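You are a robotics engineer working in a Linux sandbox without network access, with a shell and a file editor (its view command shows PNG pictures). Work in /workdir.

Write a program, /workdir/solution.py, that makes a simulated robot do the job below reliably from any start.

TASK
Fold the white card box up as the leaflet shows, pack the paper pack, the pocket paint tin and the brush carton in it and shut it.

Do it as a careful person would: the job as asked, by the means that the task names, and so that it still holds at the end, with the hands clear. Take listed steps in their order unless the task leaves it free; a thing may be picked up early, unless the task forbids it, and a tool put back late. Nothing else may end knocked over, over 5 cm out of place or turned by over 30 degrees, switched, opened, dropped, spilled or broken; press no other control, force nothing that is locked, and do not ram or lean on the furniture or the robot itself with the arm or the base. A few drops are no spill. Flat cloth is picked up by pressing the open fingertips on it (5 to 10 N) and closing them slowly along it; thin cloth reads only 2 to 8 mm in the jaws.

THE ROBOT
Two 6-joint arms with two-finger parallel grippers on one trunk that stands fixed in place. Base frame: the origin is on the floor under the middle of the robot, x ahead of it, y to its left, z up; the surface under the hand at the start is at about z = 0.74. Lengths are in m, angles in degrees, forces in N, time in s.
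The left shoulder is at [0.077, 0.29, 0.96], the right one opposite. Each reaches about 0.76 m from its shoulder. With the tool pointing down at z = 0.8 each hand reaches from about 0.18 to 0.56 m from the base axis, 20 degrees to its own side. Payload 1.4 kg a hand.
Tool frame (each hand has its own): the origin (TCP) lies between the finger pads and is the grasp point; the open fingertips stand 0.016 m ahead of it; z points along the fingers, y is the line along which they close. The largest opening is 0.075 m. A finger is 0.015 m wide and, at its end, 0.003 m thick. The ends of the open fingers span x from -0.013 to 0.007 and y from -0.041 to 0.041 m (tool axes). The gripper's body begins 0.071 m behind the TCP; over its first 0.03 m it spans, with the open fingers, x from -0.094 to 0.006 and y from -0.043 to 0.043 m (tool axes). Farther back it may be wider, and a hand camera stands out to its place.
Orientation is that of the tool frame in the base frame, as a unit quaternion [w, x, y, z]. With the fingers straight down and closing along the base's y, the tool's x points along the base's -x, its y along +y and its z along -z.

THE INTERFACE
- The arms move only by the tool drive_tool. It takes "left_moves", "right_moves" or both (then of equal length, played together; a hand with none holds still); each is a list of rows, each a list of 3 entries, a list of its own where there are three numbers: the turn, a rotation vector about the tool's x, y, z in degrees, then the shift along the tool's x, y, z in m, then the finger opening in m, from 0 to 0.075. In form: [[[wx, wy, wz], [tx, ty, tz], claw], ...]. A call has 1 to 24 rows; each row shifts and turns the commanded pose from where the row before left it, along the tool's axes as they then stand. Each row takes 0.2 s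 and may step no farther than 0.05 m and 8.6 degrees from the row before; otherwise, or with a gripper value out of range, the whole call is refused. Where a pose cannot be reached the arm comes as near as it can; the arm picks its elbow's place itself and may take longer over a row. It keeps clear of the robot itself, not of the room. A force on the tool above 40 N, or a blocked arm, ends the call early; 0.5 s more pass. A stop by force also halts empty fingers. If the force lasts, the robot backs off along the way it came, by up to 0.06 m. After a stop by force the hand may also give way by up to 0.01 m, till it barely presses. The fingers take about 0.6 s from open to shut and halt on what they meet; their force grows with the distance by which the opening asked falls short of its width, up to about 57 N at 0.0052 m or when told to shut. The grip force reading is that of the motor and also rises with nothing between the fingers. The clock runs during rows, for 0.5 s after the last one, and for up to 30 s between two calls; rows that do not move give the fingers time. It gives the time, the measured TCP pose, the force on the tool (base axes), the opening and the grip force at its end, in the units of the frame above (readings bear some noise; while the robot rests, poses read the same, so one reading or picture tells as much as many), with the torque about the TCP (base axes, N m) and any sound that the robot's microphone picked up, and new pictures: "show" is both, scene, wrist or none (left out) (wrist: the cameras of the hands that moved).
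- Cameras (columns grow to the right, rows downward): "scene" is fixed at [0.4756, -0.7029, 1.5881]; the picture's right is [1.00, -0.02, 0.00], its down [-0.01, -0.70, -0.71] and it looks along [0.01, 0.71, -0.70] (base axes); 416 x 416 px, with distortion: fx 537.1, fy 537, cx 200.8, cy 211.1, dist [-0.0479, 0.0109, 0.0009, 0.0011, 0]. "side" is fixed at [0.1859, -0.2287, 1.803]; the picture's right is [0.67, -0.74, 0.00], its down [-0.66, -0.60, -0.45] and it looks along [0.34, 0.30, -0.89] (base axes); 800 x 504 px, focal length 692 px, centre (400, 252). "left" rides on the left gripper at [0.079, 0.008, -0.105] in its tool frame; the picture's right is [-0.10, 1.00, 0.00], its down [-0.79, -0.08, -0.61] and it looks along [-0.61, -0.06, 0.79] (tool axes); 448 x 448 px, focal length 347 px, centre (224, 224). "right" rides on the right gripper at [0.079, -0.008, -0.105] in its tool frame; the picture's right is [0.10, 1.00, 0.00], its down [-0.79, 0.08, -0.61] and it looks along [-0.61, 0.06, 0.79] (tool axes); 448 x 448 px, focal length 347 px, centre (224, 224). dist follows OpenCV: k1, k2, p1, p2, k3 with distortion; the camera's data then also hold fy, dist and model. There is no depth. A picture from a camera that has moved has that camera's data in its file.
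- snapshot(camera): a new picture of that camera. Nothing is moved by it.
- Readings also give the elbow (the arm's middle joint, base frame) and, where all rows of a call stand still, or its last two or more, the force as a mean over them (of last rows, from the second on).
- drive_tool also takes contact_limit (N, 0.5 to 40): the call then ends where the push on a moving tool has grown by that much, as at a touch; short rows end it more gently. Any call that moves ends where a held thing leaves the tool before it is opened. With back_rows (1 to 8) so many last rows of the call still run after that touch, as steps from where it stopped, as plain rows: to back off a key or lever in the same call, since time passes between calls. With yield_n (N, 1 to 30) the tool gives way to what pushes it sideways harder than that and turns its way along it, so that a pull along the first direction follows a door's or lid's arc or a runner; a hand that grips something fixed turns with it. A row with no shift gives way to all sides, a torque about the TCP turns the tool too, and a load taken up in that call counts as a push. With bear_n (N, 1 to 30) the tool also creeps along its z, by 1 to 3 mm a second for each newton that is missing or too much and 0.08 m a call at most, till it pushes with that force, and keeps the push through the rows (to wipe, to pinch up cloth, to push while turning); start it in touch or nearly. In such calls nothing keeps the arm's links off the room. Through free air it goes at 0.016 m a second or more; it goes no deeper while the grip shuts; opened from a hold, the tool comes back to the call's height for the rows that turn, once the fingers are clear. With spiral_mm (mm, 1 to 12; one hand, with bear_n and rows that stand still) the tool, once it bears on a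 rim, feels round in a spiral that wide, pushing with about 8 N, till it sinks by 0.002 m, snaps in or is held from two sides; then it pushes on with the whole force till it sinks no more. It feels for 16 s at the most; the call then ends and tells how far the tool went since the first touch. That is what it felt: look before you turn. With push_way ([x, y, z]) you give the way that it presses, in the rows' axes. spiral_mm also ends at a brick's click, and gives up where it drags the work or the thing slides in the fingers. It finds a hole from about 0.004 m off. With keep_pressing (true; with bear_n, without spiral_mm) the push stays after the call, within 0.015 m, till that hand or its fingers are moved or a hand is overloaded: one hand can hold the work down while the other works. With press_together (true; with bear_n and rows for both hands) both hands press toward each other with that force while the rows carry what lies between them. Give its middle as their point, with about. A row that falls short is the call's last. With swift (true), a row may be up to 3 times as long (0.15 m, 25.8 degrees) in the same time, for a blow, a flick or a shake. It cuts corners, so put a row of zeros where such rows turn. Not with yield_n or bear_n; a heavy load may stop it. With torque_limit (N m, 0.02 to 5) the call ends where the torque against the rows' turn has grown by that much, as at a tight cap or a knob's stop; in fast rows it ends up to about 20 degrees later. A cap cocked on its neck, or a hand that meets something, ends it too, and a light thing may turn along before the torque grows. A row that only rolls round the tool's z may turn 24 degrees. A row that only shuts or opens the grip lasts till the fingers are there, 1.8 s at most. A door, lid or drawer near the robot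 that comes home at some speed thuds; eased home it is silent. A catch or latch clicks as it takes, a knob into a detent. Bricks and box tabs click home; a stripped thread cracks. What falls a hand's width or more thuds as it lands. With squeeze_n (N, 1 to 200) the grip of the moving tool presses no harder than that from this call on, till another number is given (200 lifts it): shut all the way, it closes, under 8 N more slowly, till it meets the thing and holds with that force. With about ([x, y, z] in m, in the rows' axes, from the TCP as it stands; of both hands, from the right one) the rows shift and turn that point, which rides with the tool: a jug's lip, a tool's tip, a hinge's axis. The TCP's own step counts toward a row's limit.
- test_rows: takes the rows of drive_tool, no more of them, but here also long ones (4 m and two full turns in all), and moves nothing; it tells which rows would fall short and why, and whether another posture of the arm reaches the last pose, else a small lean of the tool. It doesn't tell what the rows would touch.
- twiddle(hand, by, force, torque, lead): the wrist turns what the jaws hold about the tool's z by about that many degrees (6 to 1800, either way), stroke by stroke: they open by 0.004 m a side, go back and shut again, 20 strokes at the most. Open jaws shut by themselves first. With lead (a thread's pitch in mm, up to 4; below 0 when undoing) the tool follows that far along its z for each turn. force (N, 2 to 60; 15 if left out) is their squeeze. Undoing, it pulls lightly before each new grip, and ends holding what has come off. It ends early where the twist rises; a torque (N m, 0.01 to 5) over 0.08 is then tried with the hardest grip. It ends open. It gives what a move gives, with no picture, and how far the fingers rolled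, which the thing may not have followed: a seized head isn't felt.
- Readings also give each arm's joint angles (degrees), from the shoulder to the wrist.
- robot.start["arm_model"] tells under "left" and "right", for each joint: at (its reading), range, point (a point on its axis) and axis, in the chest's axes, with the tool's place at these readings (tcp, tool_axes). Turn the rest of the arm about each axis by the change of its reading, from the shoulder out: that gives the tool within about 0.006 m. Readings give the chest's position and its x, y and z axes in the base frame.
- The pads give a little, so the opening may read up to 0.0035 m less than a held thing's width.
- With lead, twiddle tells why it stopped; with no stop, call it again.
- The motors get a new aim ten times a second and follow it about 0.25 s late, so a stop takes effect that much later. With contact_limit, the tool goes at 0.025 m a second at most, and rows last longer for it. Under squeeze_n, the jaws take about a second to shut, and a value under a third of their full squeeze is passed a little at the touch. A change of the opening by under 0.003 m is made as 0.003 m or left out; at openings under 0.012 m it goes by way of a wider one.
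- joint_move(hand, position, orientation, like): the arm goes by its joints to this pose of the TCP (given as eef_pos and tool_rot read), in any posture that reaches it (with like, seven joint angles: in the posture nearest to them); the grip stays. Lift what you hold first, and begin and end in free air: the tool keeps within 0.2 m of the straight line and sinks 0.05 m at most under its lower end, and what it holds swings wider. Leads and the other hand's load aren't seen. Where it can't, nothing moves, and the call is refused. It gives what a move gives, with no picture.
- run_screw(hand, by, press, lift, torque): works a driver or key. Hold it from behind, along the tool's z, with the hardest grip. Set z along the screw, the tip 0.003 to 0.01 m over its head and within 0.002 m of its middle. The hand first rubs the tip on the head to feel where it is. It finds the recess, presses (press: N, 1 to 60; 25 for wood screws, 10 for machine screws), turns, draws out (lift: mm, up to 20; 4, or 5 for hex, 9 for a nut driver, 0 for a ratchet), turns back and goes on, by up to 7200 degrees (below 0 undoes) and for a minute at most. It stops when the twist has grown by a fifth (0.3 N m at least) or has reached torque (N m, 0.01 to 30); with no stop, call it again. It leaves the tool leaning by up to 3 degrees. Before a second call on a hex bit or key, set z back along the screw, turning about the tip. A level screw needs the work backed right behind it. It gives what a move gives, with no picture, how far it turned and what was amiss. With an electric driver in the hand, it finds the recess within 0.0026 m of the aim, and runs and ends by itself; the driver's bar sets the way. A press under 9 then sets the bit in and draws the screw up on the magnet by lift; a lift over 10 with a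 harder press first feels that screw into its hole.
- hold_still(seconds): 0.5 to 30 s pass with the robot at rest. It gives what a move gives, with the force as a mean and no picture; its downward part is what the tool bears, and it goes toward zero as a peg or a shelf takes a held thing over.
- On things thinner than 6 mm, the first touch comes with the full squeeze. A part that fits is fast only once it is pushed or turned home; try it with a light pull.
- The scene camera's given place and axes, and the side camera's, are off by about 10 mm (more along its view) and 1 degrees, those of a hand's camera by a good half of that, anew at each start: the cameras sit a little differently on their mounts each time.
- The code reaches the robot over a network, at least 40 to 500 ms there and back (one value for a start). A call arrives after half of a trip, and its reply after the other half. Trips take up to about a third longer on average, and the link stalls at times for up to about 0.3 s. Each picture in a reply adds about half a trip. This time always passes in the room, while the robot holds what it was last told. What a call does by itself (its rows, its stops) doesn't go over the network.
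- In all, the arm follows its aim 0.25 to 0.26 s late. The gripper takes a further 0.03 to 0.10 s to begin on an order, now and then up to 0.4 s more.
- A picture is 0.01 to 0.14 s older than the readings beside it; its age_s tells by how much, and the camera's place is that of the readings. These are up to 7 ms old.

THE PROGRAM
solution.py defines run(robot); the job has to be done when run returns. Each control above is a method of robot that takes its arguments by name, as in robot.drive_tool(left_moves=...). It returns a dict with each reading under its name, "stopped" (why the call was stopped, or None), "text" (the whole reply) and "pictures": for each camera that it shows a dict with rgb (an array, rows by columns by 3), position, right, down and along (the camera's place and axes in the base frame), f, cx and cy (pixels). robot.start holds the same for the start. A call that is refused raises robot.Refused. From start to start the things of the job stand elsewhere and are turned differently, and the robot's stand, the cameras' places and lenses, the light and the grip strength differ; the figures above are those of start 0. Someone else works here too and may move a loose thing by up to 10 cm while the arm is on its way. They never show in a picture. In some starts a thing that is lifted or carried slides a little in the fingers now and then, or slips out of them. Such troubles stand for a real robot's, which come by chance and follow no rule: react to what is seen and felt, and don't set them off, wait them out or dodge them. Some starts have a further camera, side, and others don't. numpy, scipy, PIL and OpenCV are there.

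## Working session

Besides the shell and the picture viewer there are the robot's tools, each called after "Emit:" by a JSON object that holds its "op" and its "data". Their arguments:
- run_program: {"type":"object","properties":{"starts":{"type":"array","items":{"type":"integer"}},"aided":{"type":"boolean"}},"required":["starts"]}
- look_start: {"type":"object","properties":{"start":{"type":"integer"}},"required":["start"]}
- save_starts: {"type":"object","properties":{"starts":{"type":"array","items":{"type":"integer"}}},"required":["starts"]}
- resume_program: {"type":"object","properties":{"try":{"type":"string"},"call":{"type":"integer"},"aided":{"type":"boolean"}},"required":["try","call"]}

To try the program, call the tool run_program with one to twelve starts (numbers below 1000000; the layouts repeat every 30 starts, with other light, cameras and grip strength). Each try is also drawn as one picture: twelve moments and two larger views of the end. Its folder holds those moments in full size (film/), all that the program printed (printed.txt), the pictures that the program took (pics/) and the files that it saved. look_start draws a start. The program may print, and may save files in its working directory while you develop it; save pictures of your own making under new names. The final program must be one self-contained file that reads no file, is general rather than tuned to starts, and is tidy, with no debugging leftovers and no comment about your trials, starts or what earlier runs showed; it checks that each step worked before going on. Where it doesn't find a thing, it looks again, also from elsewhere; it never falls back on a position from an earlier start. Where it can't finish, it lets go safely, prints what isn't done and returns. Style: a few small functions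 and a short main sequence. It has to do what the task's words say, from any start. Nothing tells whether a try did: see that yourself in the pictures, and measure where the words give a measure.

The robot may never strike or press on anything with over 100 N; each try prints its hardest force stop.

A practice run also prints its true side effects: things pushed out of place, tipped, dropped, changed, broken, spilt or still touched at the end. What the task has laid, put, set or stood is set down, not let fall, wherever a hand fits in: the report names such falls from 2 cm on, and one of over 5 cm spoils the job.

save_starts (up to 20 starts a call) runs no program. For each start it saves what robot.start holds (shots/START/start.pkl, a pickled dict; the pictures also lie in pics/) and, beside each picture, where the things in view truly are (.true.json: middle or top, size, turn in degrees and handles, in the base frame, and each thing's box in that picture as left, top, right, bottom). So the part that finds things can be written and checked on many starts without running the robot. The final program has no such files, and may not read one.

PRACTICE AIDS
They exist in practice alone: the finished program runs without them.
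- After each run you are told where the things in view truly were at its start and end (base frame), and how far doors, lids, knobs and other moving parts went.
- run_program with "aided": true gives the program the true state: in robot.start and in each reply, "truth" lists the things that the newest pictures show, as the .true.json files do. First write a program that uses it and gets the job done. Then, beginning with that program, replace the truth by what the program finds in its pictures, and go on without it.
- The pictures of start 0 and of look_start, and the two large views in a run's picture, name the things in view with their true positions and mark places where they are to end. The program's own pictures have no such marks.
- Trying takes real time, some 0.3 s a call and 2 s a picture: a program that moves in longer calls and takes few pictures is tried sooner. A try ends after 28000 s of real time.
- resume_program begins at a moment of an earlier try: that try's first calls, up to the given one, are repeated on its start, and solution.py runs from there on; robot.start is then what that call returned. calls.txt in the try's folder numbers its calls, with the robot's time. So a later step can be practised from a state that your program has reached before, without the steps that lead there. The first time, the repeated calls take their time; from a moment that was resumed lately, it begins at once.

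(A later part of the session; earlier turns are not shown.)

```bash
cd /workdir; ls; wc -l *.py; cat c_arm.py
```

```text
__pycache__
apex.py
armfit.py
c_arm.py
c_box.py
c_fold.py
c_job.py
c_see.py
dev.py
fits.pkl
flat.py
lay.pkl
lib.py
mont.py
pics
refine.py
runs
shots
solution.py
start0
t2.py
t_find.py
t_guard.py
t_lay.py
t_reach.py
t_top.py
v
   27 apex.py
   31 armfit.py
  306 c_arm.py
  133 c_box.py
  179 c_fold.py
   90 c_job.py
  291 c_see.py
  101 dev.py
   54 flat.py
  128 lib.py
   16 mont.py
   22 refine.py
   16 solution.py
    9 t2.py
   17 t_find.py
   48 t_guard.py
   28 t_lay.py
   22 t_reach.py
   17 t_top.py
 1535 total
import re

import cv2
import numpy as np
from scipy.ndimage import map_coordinates
from scipy.optimize import nnls
from scipy.spatial.transform import Rotation

TABLE = 0.74
OPEN = 0.075
TIP = np.array([0.002, 0.0, 0.016])      # middle of the fingertips in the tool frame
UP = np.array([0.0, 0.0, 1.0])
FREE = np.zeros(6)                       # force and torque of a hand that pushes on nothing


class Failed(Exception):
    """A step could not be completed."""


# ---------------------------------------------------------------- geometry

def unit(v):
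    v = np.asarray(v, float)
    return v / np.linalg.norm(v)


def turn(rotvec):
    return cv2.Rodrigues(np.asarray(rotvec, float))[0]


def rotvec(R):
    return Rotation.from_matrix(R).as_rotvec()


def about(axis, degrees):
    return turn(unit(axis) * np.radians(degrees))


def yaw(degrees):
    return about(UP, degrees)


def squared(R):
    u, _, vt = np.linalg.svd(np.asarray(R, float))
    return u @ vt


def wrap(degrees):
    return (degrees + 180.0) % 360.0 - 180.0


def cross(a, b):
    return a[..., [1, 2, 0]] * b[..., [2, 0, 1]] - a[..., [2, 0, 1]] * b[..., [1, 2, 0]]


def wrench(force, lever=(0, 0, 0)):
    return np.r_[force, np.cross(lever, force)]


def tool(blade, lean=0.0, toward=0.0):
    """Fingers down with their slanted edge toward azimuth blade, tips then leaned toward an azimuth."""
    a = np.radians(toward)
    return about([np.sin(a), -np.cos(a), 0], lean) @ yaw(blade) @ np.diag([-1.0, 1.0, -1.0])


# ---------------------------------------------------------------- arms

class Arm:
    """Kinematics of one arm, with the errors of its joint readings and its friction."""

    JOINTS = [0, 1, 3, 4, 5, 6]
    LAG = np.array([0.35, 1.25, 0.8, 0.55, 0.7, 0.6])         # deg by which a moving joint trails
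    STIFFNESS = np.array([80, 80, 80, 10, 10, 10.0])          # N m per rad
    # joint zeros and their drift with posture (deg), sag (deg per N m), camera turn (deg) and shift (mm)
    SPREAD = np.array([1.2, 1.5, 1.5, 2.0, 2.0, 1.5, 0.12, 0.12, 0.15, 0.25, 0.25, 0.25,
                       0.12, 0.2, 0.5, 0.6, 0.6, 0.6, 4.5, 4.5, 4.5])

    def __init__(self, start, name):
        model, chest = start["arm_model"][name], np.array(start["chest position"])
        self.name = name
        self.zero = np.array(model["at"])[self.JOINTS]
        self.low, self.high = np.array(model["range"])[self.JOINTS].T
        self.low[2] = 22.0                   # a stretched elbow moves in jerks
        self.points = np.array(model["point"])[self.JOINTS] + chest
        self.axes = np.array([unit(model["axis"][j]) for j in self.JOINTS])
        self.home = squared(np.array(model["tool_axes"]).T)
        self.home_tip = np.array(model["tcp"]) + chest + self.home @ TIP
        self.error = np.zeros(len(self.SPREAD))
        self.q = self.zero.copy()
        self.read(start)
        self.command = self.forward(self.q)[:2]
        self.aim = self.q.copy()
        self.heading = np.zeros(6)
        self.trim = np.zeros(6)
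        self.opening = min(self.width, OPEN)
        self.push = FREE

    def forward(self, q):
        R, t, points, axes = np.eye(3), np.zeros(3), [], []
        for point, axis, angle in zip(self.points, self.axes, np.radians(q - self.zero)):
            points.append(R @ point + t)
            axes.append(R @ axis)
            step = turn(axis * angle)
            t, R = R @ (point - step @ point) + t, R @ step
        return R @ self.home_tip + t, R @ self.home, np.array(points), np.array(axes)

    def inverse(self, tip, R, q):
        """Joint angles for a fingertip pose, and by how much they miss it."""
        for _ in range(50):
            p, S, points, axes = self.forward(q)
            miss = np.r_[tip - p, 0.2 * rotvec(R @ S.T)]
            if np.abs(miss).max() < 2e-5:
                break
            J = np.r_[cross(axes, p - points).T, 0.2 * axes.T]
            step = np.degrees(np.linalg.solve(J.T @ J + 2e-5 * np.eye(6), J.T @ miss))
            moved = np.clip(q + step * min(1.0, 25 / np.abs(step).max()), self.low, self.high)
            if np.abs(moved - q).max() < 1e-3:
                break
            q = moved
        return q, np.linalg.norm(miss)

    def load(self, q):
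        """Gravity torque on the shoulder, elbow and wrist."""
        _, R, points, axes = self.forward(q)
        masses = [(1.2, (points[1] + points[2]) / 2), (0.9, (points[2] + points[3]) / 2),
                  (0.45, points[4]), (1.0, points[5] + 0.05 * R[:, 2])]
        return np.array([sum(axes[j] @ cross(c - points[j], -9.8 * m * UP) for m, c in masses[j - 1:])
                         for j in (1, 2, 3)])

    def bend(self, load, error=None):
        """True minus read joint angles."""
        error = self.error if error is None else error
        return error[:6] + error[6:12] + np.r_[0, error[12:15] * load, 0, 0]

    def true_pose(self, q):
        return self.forward(q + self.bend(self.load(q)))[:2]

    def limbs(self):
        """Balls (x, y, z, radius) that cover the arm."""
        tip, R, points, _ = self.forward(self.q + self.bend(self.load(self.q)))
        hand = [tip + R @ p for p in ([0, 0, -0.13], [0.08, 0, -0.12], [-0.065, 0, -0.1], [0, 0, -0.015])]
        rods = [(points[1], points[2], 0.05), (points[2], points[3], 0.05), (points[3], points[4], 0.055),
                (points[4], hand[0], 0.05), (hand[0], hand[1], 0.035), (hand[0], hand[2], 0.05),
                (hand[2], hand[3], 0.012 + self.width / 2)]
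        return np.array([[*p, radius] for a, b, radius in rods for p in np.linspace(a, b, 6)])

    def hull(self, q):
        """Balls (x, y, z, radius) that the other arm has to keep out of."""
        tip, R, points, axes = self.forward(q)
        body, wrist = tip + R @ [-0.046, 0, -0.12], tip + R @ [-0.046, 0, -0.182]
        shoulder, elbow, cuff = (points[j] + axes[j] * ((wrist - points[j]) @ axes[j]) for j in (1, 2, 3))
        rods = [(tip, tip + R @ [-0.03, 0, -0.08], 0.02), (body, wrist, 0.047), (wrist, cuff, 0.045),
                (wrist - 0.04 * axes[4], wrist + 0.04 * axes[4], 0.045), (cuff, elbow, 0.047), (elbow, shoulder, 0.045),
                (body, tip + R @ [0.095, 0, -0.115], 0.02)]
        return np.array([[*p, radius] for a, b, radius in rods for p in np.linspace(a, b, 7)])

    def solve(self, tip, R, near):
        q, miss = self.inverse(tip, R, near + self.error[:6])
        return q - self.bend(self.load(q)), miss

    def posture(self, tip, R):
        """Joint angles for a fingertip pose, found afresh, or None if it is out of reach."""
        out = tip - 0.2 * R[:, 2] - self.points[0]
        seed = np.array([np.degrees(np.arctan2(out[1], out[0])) * self.axes[0, 2], 45, 90, 45, 90, 0.0])
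        S = self.forward(seed)[1]
        seed[5] = np.clip(np.degrees(rotvec(S.T @ R) @ S.T @ self.forward(seed)[3][5]), -110, 110)
        q, miss = self.solve(tip, R, seed)
        return q if miss < 0.0005 and np.all((q > self.low + 2) & (q < self.high - 2)) else None

    def read(self, reply):
        angles = np.array(reply[self.name + "_joint angles"])[self.JOINTS]
        R = self.forward(angles)[1]
        self.q = self.inverse(np.array(reply[self.name + "_eef_pos"]) + R @ TIP, R, angles)[0]
        self.width = reply[self.name + "_grip_width"]
        self.force = np.array(reply[self.name + "_ft_force"])

    @property
    def pose(self):
        return self.true_pose(self.q)

    @property
    def goal(self):
        return self.true_pose(self.aim)

    def track(self, waypoints, step, swing):
        """Joint angles, openings and pushes along straight lines through (tip, orientation, opening, push)."""
        (p, R), opening, push, q, out = self.goal, self.opening, self.push, self.aim, []
        for waypoint in waypoints:
            p1, R1, opening, push1 = (old if new is None else new for old, new in
                                      zip((p, R, opening, push), (*waypoint, None, None, None)))
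            twist = rotvec(R.T @ R1)
            degrees = np.degrees(np.linalg.norm(twist)) + np.linalg.norm(self.give(q) @ (push1 - push))
            count = max(1, int(np.ceil(max(np.linalg.norm(p1 - p) / step, degrees / swing) - 1e-3)))
            for share in np.arange(1, count + 1) / count:
                q, miss = self.solve(p + (p1 - p) * share, R @ turn(twist * share), q)
                if miss > 0.004:
                    print('    unreachable', self.name, np.round(q), round(miss, 4))
                out.append((q, opening, push + (push1 - push) * share))
            p, R, push = p1, R1, np.array(push1, float)
        return out

    def give(self, q):
        """Degrees that each joint gives per unit of force and torque that the fingertips exert."""
        tip, _, points, axes = self.forward(q)
        return np.degrees(np.c_[cross(axes, tip - points), axes] / self.STIFFNESS[:, None])

    def row(self, q, opening, push):
        """The next row toward joint angles q; each joint is led by its friction lag and by what it gives."""
        moving = np.abs(q - self.aim) > 0.04
        heading = np.where(moving, np.sign(q - self.aim), self.heading)
        self.trim = np.where((heading == self.heading) & (np.abs(q - self.aim) < 2.0), self.trim, 0.0)
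        self.heading = heading
        self.sent = np.clip(q + self.trim + self.LAG * heading + self.give(q) @ push, self.low + 0.3, self.high - 0.3)
        p1, R1 = self.forward(self.sent)[:2]
        p, R = self.command
        twist, shift = np.degrees(rotvec(R.T @ R1)), R.T @ (p1 - R1 @ TIP - p + R @ TIP)
        twist *= min(1.0, 8.5 / (np.linalg.norm(twist) + 1e-9))
        shift *= min(1.0, 0.049 / (np.linalg.norm(shift) + 1e-9))
        R1 = R @ turn(np.radians(twist))
        self.command = (p - R @ TIP + R @ shift + R1 @ TIP, R1)
        self.aim, self.opening, self.push = q, float(np.clip(opening, 0.0, OPEN)), push
        return [twist.tolist(), shift.tolist(), self.opening]


def clearance(a, b):
    """The gap between two sets of balls."""
    return np.min(np.linalg.norm(a[:, None, :3] - b[:, :3], axis=2) - a[:, None, 3] - b[:, 3])


def eased(q0, track):
    """The track with its last rows slowed down, so that the arm does not overshoot."""
    q1 = track[-1][0]
    q0 = track[-2][0] if len(track) > 1 else q0
    size = np.abs(q1 - q0).max()
    shares = [0.6, 0.9] if size > 2.0 else [0.75] if size > 0.8 else []
    return track[:-1] + [(q0 + share * (q1 - q0), *track[-1][1:]) for share in shares] + track[-1:]


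class Robot:
    """Both arms, moved by the true poses of their fingertips."""

    def __init__(self, link):
        self.link = link
        self.left, self.right = Arm(link.start, "left"), Arm(link.start, "right")
        self.arms = (self.left, self.right)
        self.reply = link.start

    def take(self, reply):
        self.reply = reply
        for arm in self.arms:
            arm.read(reply)

    def play(self, tracks, **options):
        """Send the tracks; False if the robot stopped or held an arm back."""
        count = max(map(len, tracks.values()))
        for first in range(0, count, 24):
            rows = {arm.name + "_moves": [arm.row(*track[min(k, len(track) - 1)])
                                          for k in range(first, min(first + 24, count))]
                    for arm, track in tracks.items()}
            self.take(self.link.drive_tool(**rows, **options))
            if self.reply["stopped"] or "out of reach" in self.reply["text"]:
                for arm in tracks:
                    arm.command, arm.aim = arm.forward(arm.q)[:2], arm.q
                    arm.heading, arm.push = np.zeros(6), FREE
                return False
        return True

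    def follow(self, paths, step=0.03, swing=6.0, **options):
        return self.play({arm: eased(arm.aim, arm.track(path, step, swing)) for arm, path in paths.items()}, **options)

    def move(self, arm, tip=None, R=None, opening=None, push=None, **options):
        return self.follow({arm: [(tip, R, opening, push)]}, **options)

    def settle(self, arm, tolerance=0.001, tries=4):
        """Nudge the joints until the fingertips lie where they were aimed."""
        aim = arm.aim
        target = arm.forward(aim)[0]
        arm.aim, arm.trim = aim + arm.trim, np.zeros(6)
        for _ in range(tries):
            p, _, points, axes = arm.forward(arm.q)
            if np.linalg.norm(target - p) < tolerance:
                break
            J = np.radians(cross(axes, p - points).T) * 1000
            best = None
            for against in (np.zeros(6, bool), *np.eye(6, dtype=bool)[:5], arm.heading * (aim - arm.q) < -0.15):
                way = np.where(against | (arm.heading == 0), np.sign(aim - arm.q + 1e-9), arm.heading)
                step, cost = nnls(np.r_[J * way, 1.2 * np.eye(6)], np.r_[1000 * (target - p), 1.2 * way * (aim - arm.q)])
                cost += 0.5 * np.sum(way != arm.heading)
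                if best is None or cost < best[0]:
                    best = cost, way, step
            _, way, step = best
            same = way == arm.heading
            arm.aim = np.where(same, arm.aim + way * step, arm.q + way * (step - 0.2 * arm.LAG))
            arm.heading = way
            self.play({arm: [(arm.aim, arm.opening, arm.push)]})
        arm.trim, arm.aim = arm.aim - aim, aim

    def swing(self, arm, q, opening=None):
        """Go straight through the joint angles, in free air."""
        path = np.linspace(arm.aim, q, 12)
        poses = [arm.forward(step)[:2] for step in path]
        count = 1 + int(11 * max(max(np.linalg.norm(b[0] - a[0]) / 0.04, np.linalg.norm(rotvec(a[1].T @ b[1])) / 0.125)
                                 for a, b in zip(poses, poses[1:])))
        opening = arm.opening if opening is None else opening
        steps = np.linspace(arm.aim, q, count + 1)[1:]
        return self.play({arm: eased(arm.aim, [(step, opening, FREE) for step in steps])})
```

```bash
cd /workdir; cat c_box.py c_see.py
```

```text
from c_arm import *

# ---------------------------------------------------------------- the box

CARD = 0.0028


def mirrored(corners):
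    return [(-x, y) for x, y in corners[::-1]]


def whole(half):
    return half + mirrored(half)


def pair(name, parent, pivot, axis, corners):
    """A panel on the right of the blank and its twin on the left."""
    twin = parent.replace("right", "left")
    return {"right " + name: (parent, pivot, axis, corners),
            "left " + name: (twin, (-pivot[0], pivot[1]), (axis[0], -axis[1]), mirrored(corners))}


# Panels of the flat blank in mm, x across and y toward the lid: parent, point and axis of the crease, corners.
PANELS = {
    "base": (None, (0, 0), (1, 0), whole([(86.5, -76.5), (86.5, 76.5)])),
    **pair("side", "base", (86.5, 0), (0, -1), [(86.5, -73.2), (136.2, -73.2), (136.2, 73.2), (86.5, 73.2)]),
    **pair("front ear", "right side", (112, -73.2), (-1, 0),
           [(89.5, -132.1), (124.1, -132.1), (134.3, -112), (134.3, -73.2), (89.5, -73.2)]),
    **pair("back ear", "right side", (112, 73.2), (1, 0),
           [(89.3, 73.2), (134.2, 73.2), (134.2, 111.4), (124.1, 131.4), (89.3, 131.4)]),
    "front": ("base", (0, -76.5), (-1, 0), whole([(87.5, -126.6), (87.3, -76.5)])),
    "top": ("front", (0, -126.6), (-1, 0), whole([(83.4, -133.5), (83.4, -126.6)])),
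    "inner": ("top", (0, -133.5), (-1, 0),
              whole([(31, -180.2), (32, -183.2), (62, -183.2), (63, -180.2), (80.6, -180.2), (83.3, -133.5)])),
    "back": ("base", (0, 76.5), (1, 0), whole([(86.2, 76.5), (86.2, 126.5)])),
    "lid": ("back", (0, 126.5), (1, 0), whole([(82.1, 126.5), (82.1, 269.6)])),
    **pair("wing", "lid", (82.1, 198), (0, -1), [(82.1, 132.7), (90.5, 136.2), (99.2, 141.8), (108.7, 153.2),
                                                  (116.6, 166.6), (123, 180.1), (122.7, 246.9), (82.1, 263.1)]),
    "flap": ("lid", (0, 269.6), (1, 0), whole([(76.3, 269.6), (64.3, 311)])),
}
SLOT = [(29, -71.2), (29, -66.9), (65, -66.9), (65, -71.2)]
NAMES = list(PANELS)


class Blank:
    """The shape of the blank: a map of its panels and points along their edges."""

    SCALE, MARGIN = 2000, 0.33

    def __init__(self):
        size = int(2 * self.MARGIN * self.SCALE)
        self.map = np.full((size, size), -1, np.int16)
        outlines = [(k, PANELS[name][3]) for k, name in enumerate(NAMES)] + [(0, SLOT), (0, mirrored(SLOT))]
        for n, (k, corners) in enumerate(outlines):
            cv2.fillPoly(self.map, [self.cell(np.array(corners) / 1000)], k if n < len(NAMES) else -1)
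        points, normals, owners = [], [], []
        for k, corners in outlines:
            for a, b in zip(np.array(corners), np.roll(corners, -1, axis=0)):
                length = np.linalg.norm(b - a)
                count = int(length / 4.2)
                for along in 1.5 + (np.arange(count) + 0.5) / max(count, 1) * (length - 3):
                    points.append([*(a + (b - a) * along / length) / 1000, 0])
                    normals.append([(b - a)[1] / length, (a - b)[0] / length, 0])
                    owners.append(k)
        self.points, self.normals, self.owners = np.array(points), np.array(normals), np.array(owners)
        beyond = self.panel_at(self.points + 0.0012 * self.normals)
        self.crease = np.where(beyond < 0, -1, np.maximum(beyond, self.owners))
        self.carries = np.eye(len(NAMES), dtype=bool)
        for k, name in enumerate(NAMES[1:], 1):
            self.carries[:, k] |= self.carries[:, NAMES.index(PANELS[name][0])]

    def cell(self, points):
        return np.clip(np.rint((points[..., :2] + self.MARGIN) * self.SCALE), 0, len(self.map) - 1).astype(np.int32)

    def panel_at(self, points):
        cells = self.cell(points)
        return self.map[cells[..., 1], cells[..., 0]]


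BLANK = Blank()


class Box:
    """The box at a place (x, y in mm, yaw) with its creases at given angles."""

    def __init__(self, place, angles):
        self.centre, self.axes = np.array([place[0] / 1000, place[1] / 1000, TABLE]), yaw(place[2])
        self.yaw, self.angles = place[2], np.array(angles, float)
        turns, shifts = [self.axes], [self.centre + CARD / 2 * UP]
        pivots, hinges = [self.centre], [UP]
        for name, angle in zip(NAMES[1:], self.angles[1:]):
            parent, pivot, axis, _ = PANELS[name]
            R, t = turns[NAMES.index(parent)], shifts[NAMES.index(parent)]
            pivots.append(R @ [pivot[0] / 1000, pivot[1] / 1000, 0] + t)
            hinges.append(R @ [*axis, 0])
            turns.append(R @ about([*axis, 0], angle))
            shifts.append(pivots[-1] - turns[-1] @ [pivot[0] / 1000, pivot[1] / 1000, 0])
        self.turns, self.shifts, self.pivots, self.hinges = map(np.array, (turns, shifts, pivots, hinges))

    def __getitem__(self, name):
        return self.angles[NAMES.index(name)]

    def at(self, x, y, z=0.0):
        """A point given in mm in the box's axes, above the table."""
        return self.centre + self.axes @ [x, y, z] / 1000

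    def first_hit(self, origin, rays):
        """The panel that each ray meets first, or -1."""
        local = np.einsum("kji,nj->kni", self.turns, rays)
        start = np.einsum("kji,kj->ki", self.turns, origin - self.shifts)[:, None]
        reach = -start[..., 2] / np.where(np.abs(local[..., 2]) < 1e-9, 1e-9, local[..., 2])
        met = BLANK.panel_at(start + reach[..., None] * local) == np.arange(len(NAMES))[:, None]
        reach = np.where(met & (reach > 0), reach, np.inf)
        return np.where(np.isfinite(reach.min(0)), reach.argmin(0), -1)

    def edges(self, camera, unsure=()):
        """Edge points that a camera sees: place, direction, panel, and whether no card lies behind them."""
        use = (BLANK.crease < 0) | (self.angles[BLANK.crease] > 30)
        use &= ~BLANK.carries[[NAMES.index(name) for name in unsure]].any(0)[BLANK.owners]
        owners = BLANK.owners[use]
        R = self.turns[owners]
        middle = np.einsum("nij,nj->ni", R, BLANK.points[use]) + self.shifts[owners]
        outward = np.einsum("nij,nj->ni", R, BLANK.normals[use])
        rays = middle - camera.position
        facing = np.sum(R[:, :, 2] * rays, axis=1) / np.linalg.norm(rays, axis=1)
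        points = middle - np.sign(facing)[:, None] * R[:, :, 2] * CARD / 2
        along = cross(R[:, :, 2], outward) * -np.sign(facing)[:, None]
        seen = (np.abs(facing) > 0.08) & camera.sees(points)
        seen[seen] = self.first_hit(camera.position, (rays - 0.002 * outward)[seen]) == owners[seen]
        aside = cross(along[seen], -rays[seen])
        aside *= 0.0015 / np.linalg.norm(aside, axis=1, keepdims=True)
        free = self.first_hit(camera.position, rays[seen] + aside) < 0
        return points[seen], along[seen], owners[seen], free
from c_box import *

# ---------------------------------------------------------------- pictures

APEX = np.array([[0.004, -0.0392, 0.0], [0.004, 0.0392, 0.0]])    # corners of the open fingers, from TIP


class Picture:
    """One picture with its camera; the camera's pose follows the calibration."""

    def __init__(self, name, data, robot):
        self.name, self.rgb = name, np.asarray(data["rgb"])
        self.focal = np.array([data["f"], data.get("fy", data["f"])])
        self.middle = np.array([data["cx"], data["cy"]]) - 0.5
        self.dist = np.zeros(5) if data.get("dist") is None else np.array(data["dist"], float)
        self.given = squared([data["right"], data["down"], data["along"]]), np.array(data["position"], float)
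        self.axes, self.position = self.given
        self.arm = getattr(robot, name, None)
        self.limbs = np.concatenate([arm.limbs() for arm in robot.arms if arm is not self.arm])
        logs = np.log(cv2.GaussianBlur(self.rgb.astype(np.float32), (0, 0), 0.6) + 12)
        self.white = logs.mean(2) - 1.5 * np.maximum(0, cv2.blur(logs[..., 1] - logs[..., 0], (2, 2)))
        self.hidden = np.zeros(self.white.shape, bool)
        if self.arm:
            self.q, self.load = self.arm.q, self.arm.load(self.arm.q)
            tip, R = self.arm.forward(self.q)[:2]
            self.given = self.given[0] @ R, R.T @ (self.given[1] - tip)
            self.hidden = self.gripper()

    def gripper(self):
        """Pixels that the hand's own dark gripper covers."""
        value = cv2.blur(self.rgb.max(2), (3, 3))
        dark = (value < np.median(value[400:]) + 32).astype(np.uint8)
        dark[:135], dark[385:] = 0, 1
        _, labels = cv2.connectedComponents(cv2.morphologyEx(dark, cv2.MORPH_OPEN, np.ones((3, 3))))
        return cv2.dilate((labels == labels[-1, 0]).astype(np.uint8), np.ones((13, 13))) > 0

    def mount(self, error):
        """The camera's axes and place with their errors (a turn in degrees and a shift in mm, in its own axes)."""
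        axes, position = self.given
        return turn(np.radians(error[:3])).T @ axes, position + axes.T @ error[3:] / 1000

    def calibrate(self, error):
        """Set the camera's pose; gives its turn and shift per unit of each error."""
        axes, position = self.mount(error[-6:])
        spins, shifts = np.zeros((0, 3)), np.zeros((0, 3))
        if self.arm:
            tip, R, points, joints = self.arm.forward(self.q + self.arm.bend(self.load, error))
            axes, position = axes @ R.T, tip + R @ position
            rates = np.radians(np.r_[np.eye(6), np.eye(6), np.eye(6)[1:4] * self.load[:, None]])
            spins, shifts = rates @ joints, rates @ cross(joints, position - points)
        self.axes, self.position = axes, position
        return np.r_[spins, np.radians(axes), np.zeros((3, 3))], np.r_[shifts, np.zeros((3, 3)), axes / 1000]

    def project(self, points):
        local = (points - self.position) @ self.axes.T
        flat = np.clip(local[..., :2] / np.maximum(local[..., 2:], 0.01), -2, 2)
        (k1, k2, p1, p2, k3), x, y = self.dist, flat[..., 0], flat[..., 1]
        r2 = x * x + y * y
        flat = flat * (1 + r2 * (k1 + r2 * (k2 + r2 * k3)))[..., None] + np.stack(
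            [2 * p1 * x * y + p2 * (r2 + 2 * x * x), p1 * (r2 + 2 * y * y) + 2 * p2 * x * y], axis=-1)
        return flat * self.focal + self.middle

    def slopes(self, points):
        """Pixels per metre that the points move."""
        return np.stack([self.project(points + 1e-4 * e) - self.project(points - 1e-4 * e)
                         for e in np.eye(3)], axis=-1) / 2e-4

    def sees(self, points):
        """Which points lie in the picture and behind no arm."""
        pixels = np.rint(self.project(points)).astype(int)
        rays = points - self.position
        depth = np.linalg.norm(rays, axis=1)
        seen = np.all((pixels > 3) & (pixels < np.array(self.white.shape[::-1]) - 4), axis=1)
        seen &= rays @ self.axes[2] > 0.6 * depth
        seen[seen] = ~self.hidden[pixels[seen, 1], pixels[seen, 0]]
        balls = self.limbs[:, :3] - self.position
        along = (rays / depth[:, None]) @ balls.T
        blocked = (np.sum(balls ** 2, axis=1) - along ** 2 < self.limbs[:, 3] ** 2) & (along > 0)
        return seen & ~np.any(blocked & (along < depth[:, None] + 0.02), axis=1)

    def gradient(self, blur):
        """Directions of the picture's edges, of unit length where they are distinct."""
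        smooth = cv2.GaussianBlur(self.white, (0, 0), blur)
        slope = np.dstack([cv2.Sobel(smooth, -1, 1, 0), cv2.Sobel(smooth, -1, 0, 1)]) / 8
        size = np.linalg.norm(slope, axis=2, keepdims=True)
        return slope / np.maximum(size, 0.1 / blur) * ~self.hidden[..., None]

    def normals(self, points, along):
        """Pixels of edge points, and the edges' outward normals there."""
        pixels = self.project(points)
        tangent = self.project(points + 1e-4 * along) - pixels
        return pixels, tangent[:, ::-1] * [-1, 1] / np.linalg.norm(tangent, axis=1, keepdims=True)

    def nearest_edges(self, pixels, normals, free, reach):
        """How far along its normal each point has an edge, and whether it has one."""
        steps = np.arange(-reach - 1.5, reach + 1.6, 0.5)
        values = 0
        for side in (-1.2, 0, 1.2):
            spots = (pixels + side * normals[:, ::-1] * [1, -1])[:, None] + steps[:, None] * normals[:, None]
            values = values + map_coordinates(self.white, [spots[..., 1], spots[..., 0]], order=1, mode="nearest") / 3
        values = np.exp(values)
        drop = (values[:, :-4] - values[:, 4:]) / values.max(1, keepdims=True)
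        drop, steps = np.where(free[:, None], drop, np.abs(drop)), steps[2:-2]
        peaks = (drop[:, 1:-1] >= drop[:, :-2]) & (drop[:, 1:-1] > drop[:, 2:])
        best = np.argmax(peaks * np.minimum(drop[:, 1:-1], 0.3 + 0.1 * drop[:, 1:-1])
                         * np.exp(-0.5 * (steps[1:-1] / reach) ** 2), axis=1)
        rows = np.arange(len(best))
        a, b, c = drop[rows, best], drop[rows, best + 1], drop[rows, best + 2]
        offsets = steps[best + 1] + 0.25 * (a - c) / np.minimum(a - 2 * b + c, -1e-9)
        return offsets, peaks[rows, best] & (b > 0.05)


def lookup(image, pixels):
    size = np.array(image.shape[1::-1])
    cells = np.clip(np.rint(pixels).astype(int), 0, size - 1)
    return image[cells[..., 1], cells[..., 0]] * np.all((pixels >= 0) & (pixels < size), axis=-1)[..., None]


def fingertips(pictures):
    """Pixels of the two open fingertips, from pictures with changing backgrounds."""
    value = np.max([cv2.blur(picture.rgb.max(2), (2, 2), anchor=(0, 0)) for picture in pictures], axis=0).astype(float)
    tips = []
    for first in (80, 260):
        window = value[135:265, first:first + 115]
        dark = np.percentile(window[-20:], 5)
        level = dark + 0.45 * (np.percentile(window[:70], 30) - dark)
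        _, labels = cv2.connectedComponents((window < level).astype(np.uint8))
        rows, columns = np.nonzero(labels == np.bincount(labels[-1], labels[-1] > 0).argmax())
        tips.append([first + 0.5 + columns[rows < rows.min() + 4].mean(), 135 + np.sort(rows)[2]])
    return np.array(tips)


# ---------------------------------------------------------------- estimation

class World:
    """Kalman filter over the errors of arms and cameras, the place of the box and its crease angles."""

    PARTS = {"left": slice(0, 21), "right": slice(21, 42), "scene": slice(42, 48), "side": slice(48, 54)}
    PLACE, ANGLES = slice(54, 57), slice(57, 57 + len(NAMES))

    def __init__(self, robot):
        self.robot = robot
        fixed = [0.8, 0.8, 0.8, 8, 8, 15]
        spread = np.r_[Arm.SPREAD, Arm.SPREAD, fixed, fixed, 30, 30, 5, np.full(len(NAMES), 0.01)]
        self.state, self.cover = np.zeros(len(spread)), np.diag(spread ** 2)
        self.publish(self.state)

    def publish(self, state):
        self.state = state
        self.box = Box(state[self.PLACE], state[self.ANGLES])
        for arm in self.robot.arms:
            arm.error = state[self.PARTS[arm.name]]

    def reset(self, indices, values, spread):
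        """Forget what is known about some numbers of the state."""
        indices, state = np.arange(len(self.state))[indices], self.state.copy()
        self.cover[indices, :] = self.cover[:, indices] = 0
        self.cover[indices, indices], state[indices] = np.square(spread), values
        self.publish(state)

    def loosen(self, distance, degrees):
        """The box may have slid."""
        self.cover[self.PLACE, self.PLACE] += np.diag(np.square([distance, distance, degrees]))

    def expect(self, name, angle, spread=4.0):
        self.reset([self.ANGLES.start + NAMES.index(name)], angle, spread)

    def linearise(self, picture, state, unsure=()):
        """Visible edge points of the box in a picture, and how their pixels change with the state."""
        box, part = Box(state[self.PLACE], state[self.ANGLES]), self.PARTS[picture.name]
        spins, shifts = picture.calibrate(state[part])
        points, along, owners, free = box.edges(picture, unsure)
        motion = np.zeros((len(points), len(state), 3))
        motion[:, part] = -shifts - cross(spins[None], (points - picture.position)[:, None])
        motion[:, self.ANGLES] = np.radians(cross(box.hinges[None], points[:, None] - box.pivots))
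        motion[:, self.ANGLES] *= BLANK.carries.T[owners][..., None]
        motion[:, self.PLACE] = np.eye(3) / 1000
        motion[:, self.PLACE.stop - 1] = motion[:, self.ANGLES.start]
        depth = np.linalg.norm(points - picture.position, axis=1)
        noise = np.hypot(1.8, 0.0012 * picture.focal[0] / depth) * np.where(free, 1.0, 1.5)
        return (*picture.normals(points, along), free, noise, picture.slopes(points) @ motion.transpose(0, 2, 1))

    def search(self, picture, unsure):
        """The state that fits best on a coarse grid over the three least certain directions."""
        pixels, normals, free, _, J = (part[::2] for part in self.linearise(picture, self.state, unsure))
        root = np.linalg.cholesky(self.cover)
        _, sizes, ways = np.linalg.svd(J.reshape(-1, len(root)) @ root / np.sqrt(len(pixels)), full_matrices=False)
        if sizes[0] < 2:
            return self.state
        pitch = max(2.0, np.prod(sizes[:3]) ** (1 / 3) / 3.5)
        grid = np.stack(np.meshgrid(*[np.arange(-int(3 * size / pitch), int(3 * size / pitch) + 1) * pitch / size
                                      for size in sizes[:3]]), axis=-1).reshape(-1, 3)
        grid = grid[np.sum(grid ** 2, axis=1) < 10]
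        moves = root @ ways[:3].T
        match = -np.sum(lookup(picture.gradient(0.7 * pitch), pixels + np.einsum("nik,gk->gni", J @ moves, grid))
                        * normals, axis=-1)
        score = np.where(free, match * np.abs(match), 0.4 * match ** 2).sum(1) - 0.5 * np.sum(grid ** 2, axis=1)
        return self.state + moves @ grid[np.argmax(score)]

    def observe(self, picture, unsure=()):
        """Fit the box's edges to a picture; gives the share of its outline that was found."""
        if picture.arm:
            first = self.PARTS[picture.name].start
            self.reset(slice(first + 6, first + 12), 0.0, Arm.SPREAD[6:12])
        if len(self.linearise(picture, self.state, unsure)[0]) < 25:
            return 0.0
        state, known = self.search(picture, unsure), np.linalg.inv(self.cover)
        for reach in (12, 8, 6, 4, 3, 2.5):
            reach *= 1.0 if picture.arm else 0.6
            pixels, normals, free, noise, J = self.linearise(picture, state, unsure)
            offsets, found = picture.nearest_edges(pixels, normals, free, reach)
            J, step = np.einsum("ni,nik->nk", normals, J), np.zeros(len(state))
            for _ in range(4):
                misses = np.where(found, offsets, 99) - J @ step
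                weights = found / (noise * (1 + (misses / (0.3 * reach + 0.3)) ** 2)) ** 2
                total = known + J.T @ (J * weights[:, None])
                step = np.linalg.solve(total, J.T @ (weights * offsets * found) + known @ (self.state - state))
            state = state + step
        share = np.sum(free & (np.abs(misses) < 1.5)) / max(np.sum(free), 15)
        surprise = (state - self.state) @ known @ (state - self.state)
        self.last = share, surprise, len(free)
        if share > 0.5 and surprise < 80:
            self.cover = np.linalg.inv(total)
            self.cover = (self.cover + self.cover.T) / 2
            self.publish(state)
            return share
        return 0.0

    def match(self, pictures, choices):
        """How well the pictures agree with each choice of crease angles."""
        scores = np.zeros(len(choices))
        for picture in pictures:
            picture.calibrate(self.state[self.PARTS[picture.name]])
            gradient = picture.gradient(2.2 if picture.arm else 1.2)
            for k, choice in enumerate(choices):
                box = Box(self.state[self.PLACE], [choice.get(name, self.box[name]) for name in NAMES])
                points, along, _, free = box.edges(picture)
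                if len(points):
                    pixels, normals = picture.normals(points, along)
                    fit = -np.sum(lookup(gradient, pixels) * normals, axis=1)
                    scores[k] += np.where(free, np.maximum(fit, 0) ** 2 - 0.4, 0.6 * (fit ** 2 - 0.12)).sum()
        return scores

    def scan(self, pictures, names, angles):
        """Find the angle of a crease, or of creases that bend alike."""
        scores = self.match(pictures, [dict.fromkeys(names, angle) for angle in angles])
        self.scores = scores
        for name in names:
            self.expect(name, angles[np.argmax(scores)], 3.0 / len(names))

    def observe_fingertips(self, pictures):
        """Tie a hand's camera to its fingertips."""
        picture, seen = pictures[0], fingertips(pictures)
        last = self.PARTS[picture.name].stop

        def pixels(error):
            picture.axes, picture.position = picture.mount(error)
            return picture.project(APEX).ravel()

        error = self.state[last - 6:last]
        H = np.zeros((4, len(self.state)))
        H[:, last - 6:last] = np.array([(pixels(error + 0.01 * e) - pixels(error)) / 0.01 for e in np.eye(6)]).T
        gain = self.cover @ H.T @ np.linalg.inv(H @ self.cover @ H.T + 0.5 * np.eye(4))
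        self.cover = self.cover - gain @ H @ self.cover
        self.publish(self.state + gain @ (seen.ravel() - pixels(error)))

    def find_blank(self, pictures):
        """Look for the flat blank all over the table."""
        cell, half = 0.004, 82
        grid = np.stack(np.meshgrid(np.arange(-0.1, 1.0, cell), np.arange(-0.55, 0.8, cell), [TABLE + CARD],
                                    indexing="ij"), axis=-1)[:, :, 0]
        slopes = []
        for picture in pictures:
            picture.calibrate(self.state[self.PARTS[picture.name]])
            view = cv2.remap(picture.white, picture.project(grid).astype(np.float32), None, cv2.INTER_LINEAR)
            view = cv2.GaussianBlur(view, (0, 0), 1.3)
            slope = np.dstack([cv2.Sobel(view, -1, 0, 1), cv2.Sobel(view, -1, 1, 0)]) / 8
            slope /= np.maximum(np.linalg.norm(slope, axis=2, keepdims=True), 0.06)
            slopes.append(slope * picture.sees(grid.reshape(-1, 3)).reshape(grid.shape[:2])[..., None])
        outer = BLANK.panel_at(BLANK.points + 0.006 * BLANK.normals) < 0
        best = (-np.inf,)
        for angle in range(-180, 180, 3):
            cells = np.rint(BLANK.points[outer] @ yaw(angle)[:2].T / cell).astype(int) + half
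            pattern = np.zeros((2 * half + 1, 2 * half + 1, 2), np.float32)
            np.add.at(pattern, tuple(cells.T), -BLANK.normals[outer] @ yaw(angle)[:2].T)
            scores = [cv2.matchTemplate(slope, pattern, cv2.TM_CCORR) for slope in slopes]
            score = sum(0.2 * s + 0.8 * cv2.dilate(s, np.ones((7, 7))) for s in scores)
            i, j = np.unravel_index(score.argmax(), score.shape)
            best = max(best, (score[i, j], *1000 * grid[i + half, j + half, :2], angle))
        self.reset(self.PLACE, best[1:], [20, 20, 3])
        return sum(self.observe(picture) for picture in pictures) > 0
```

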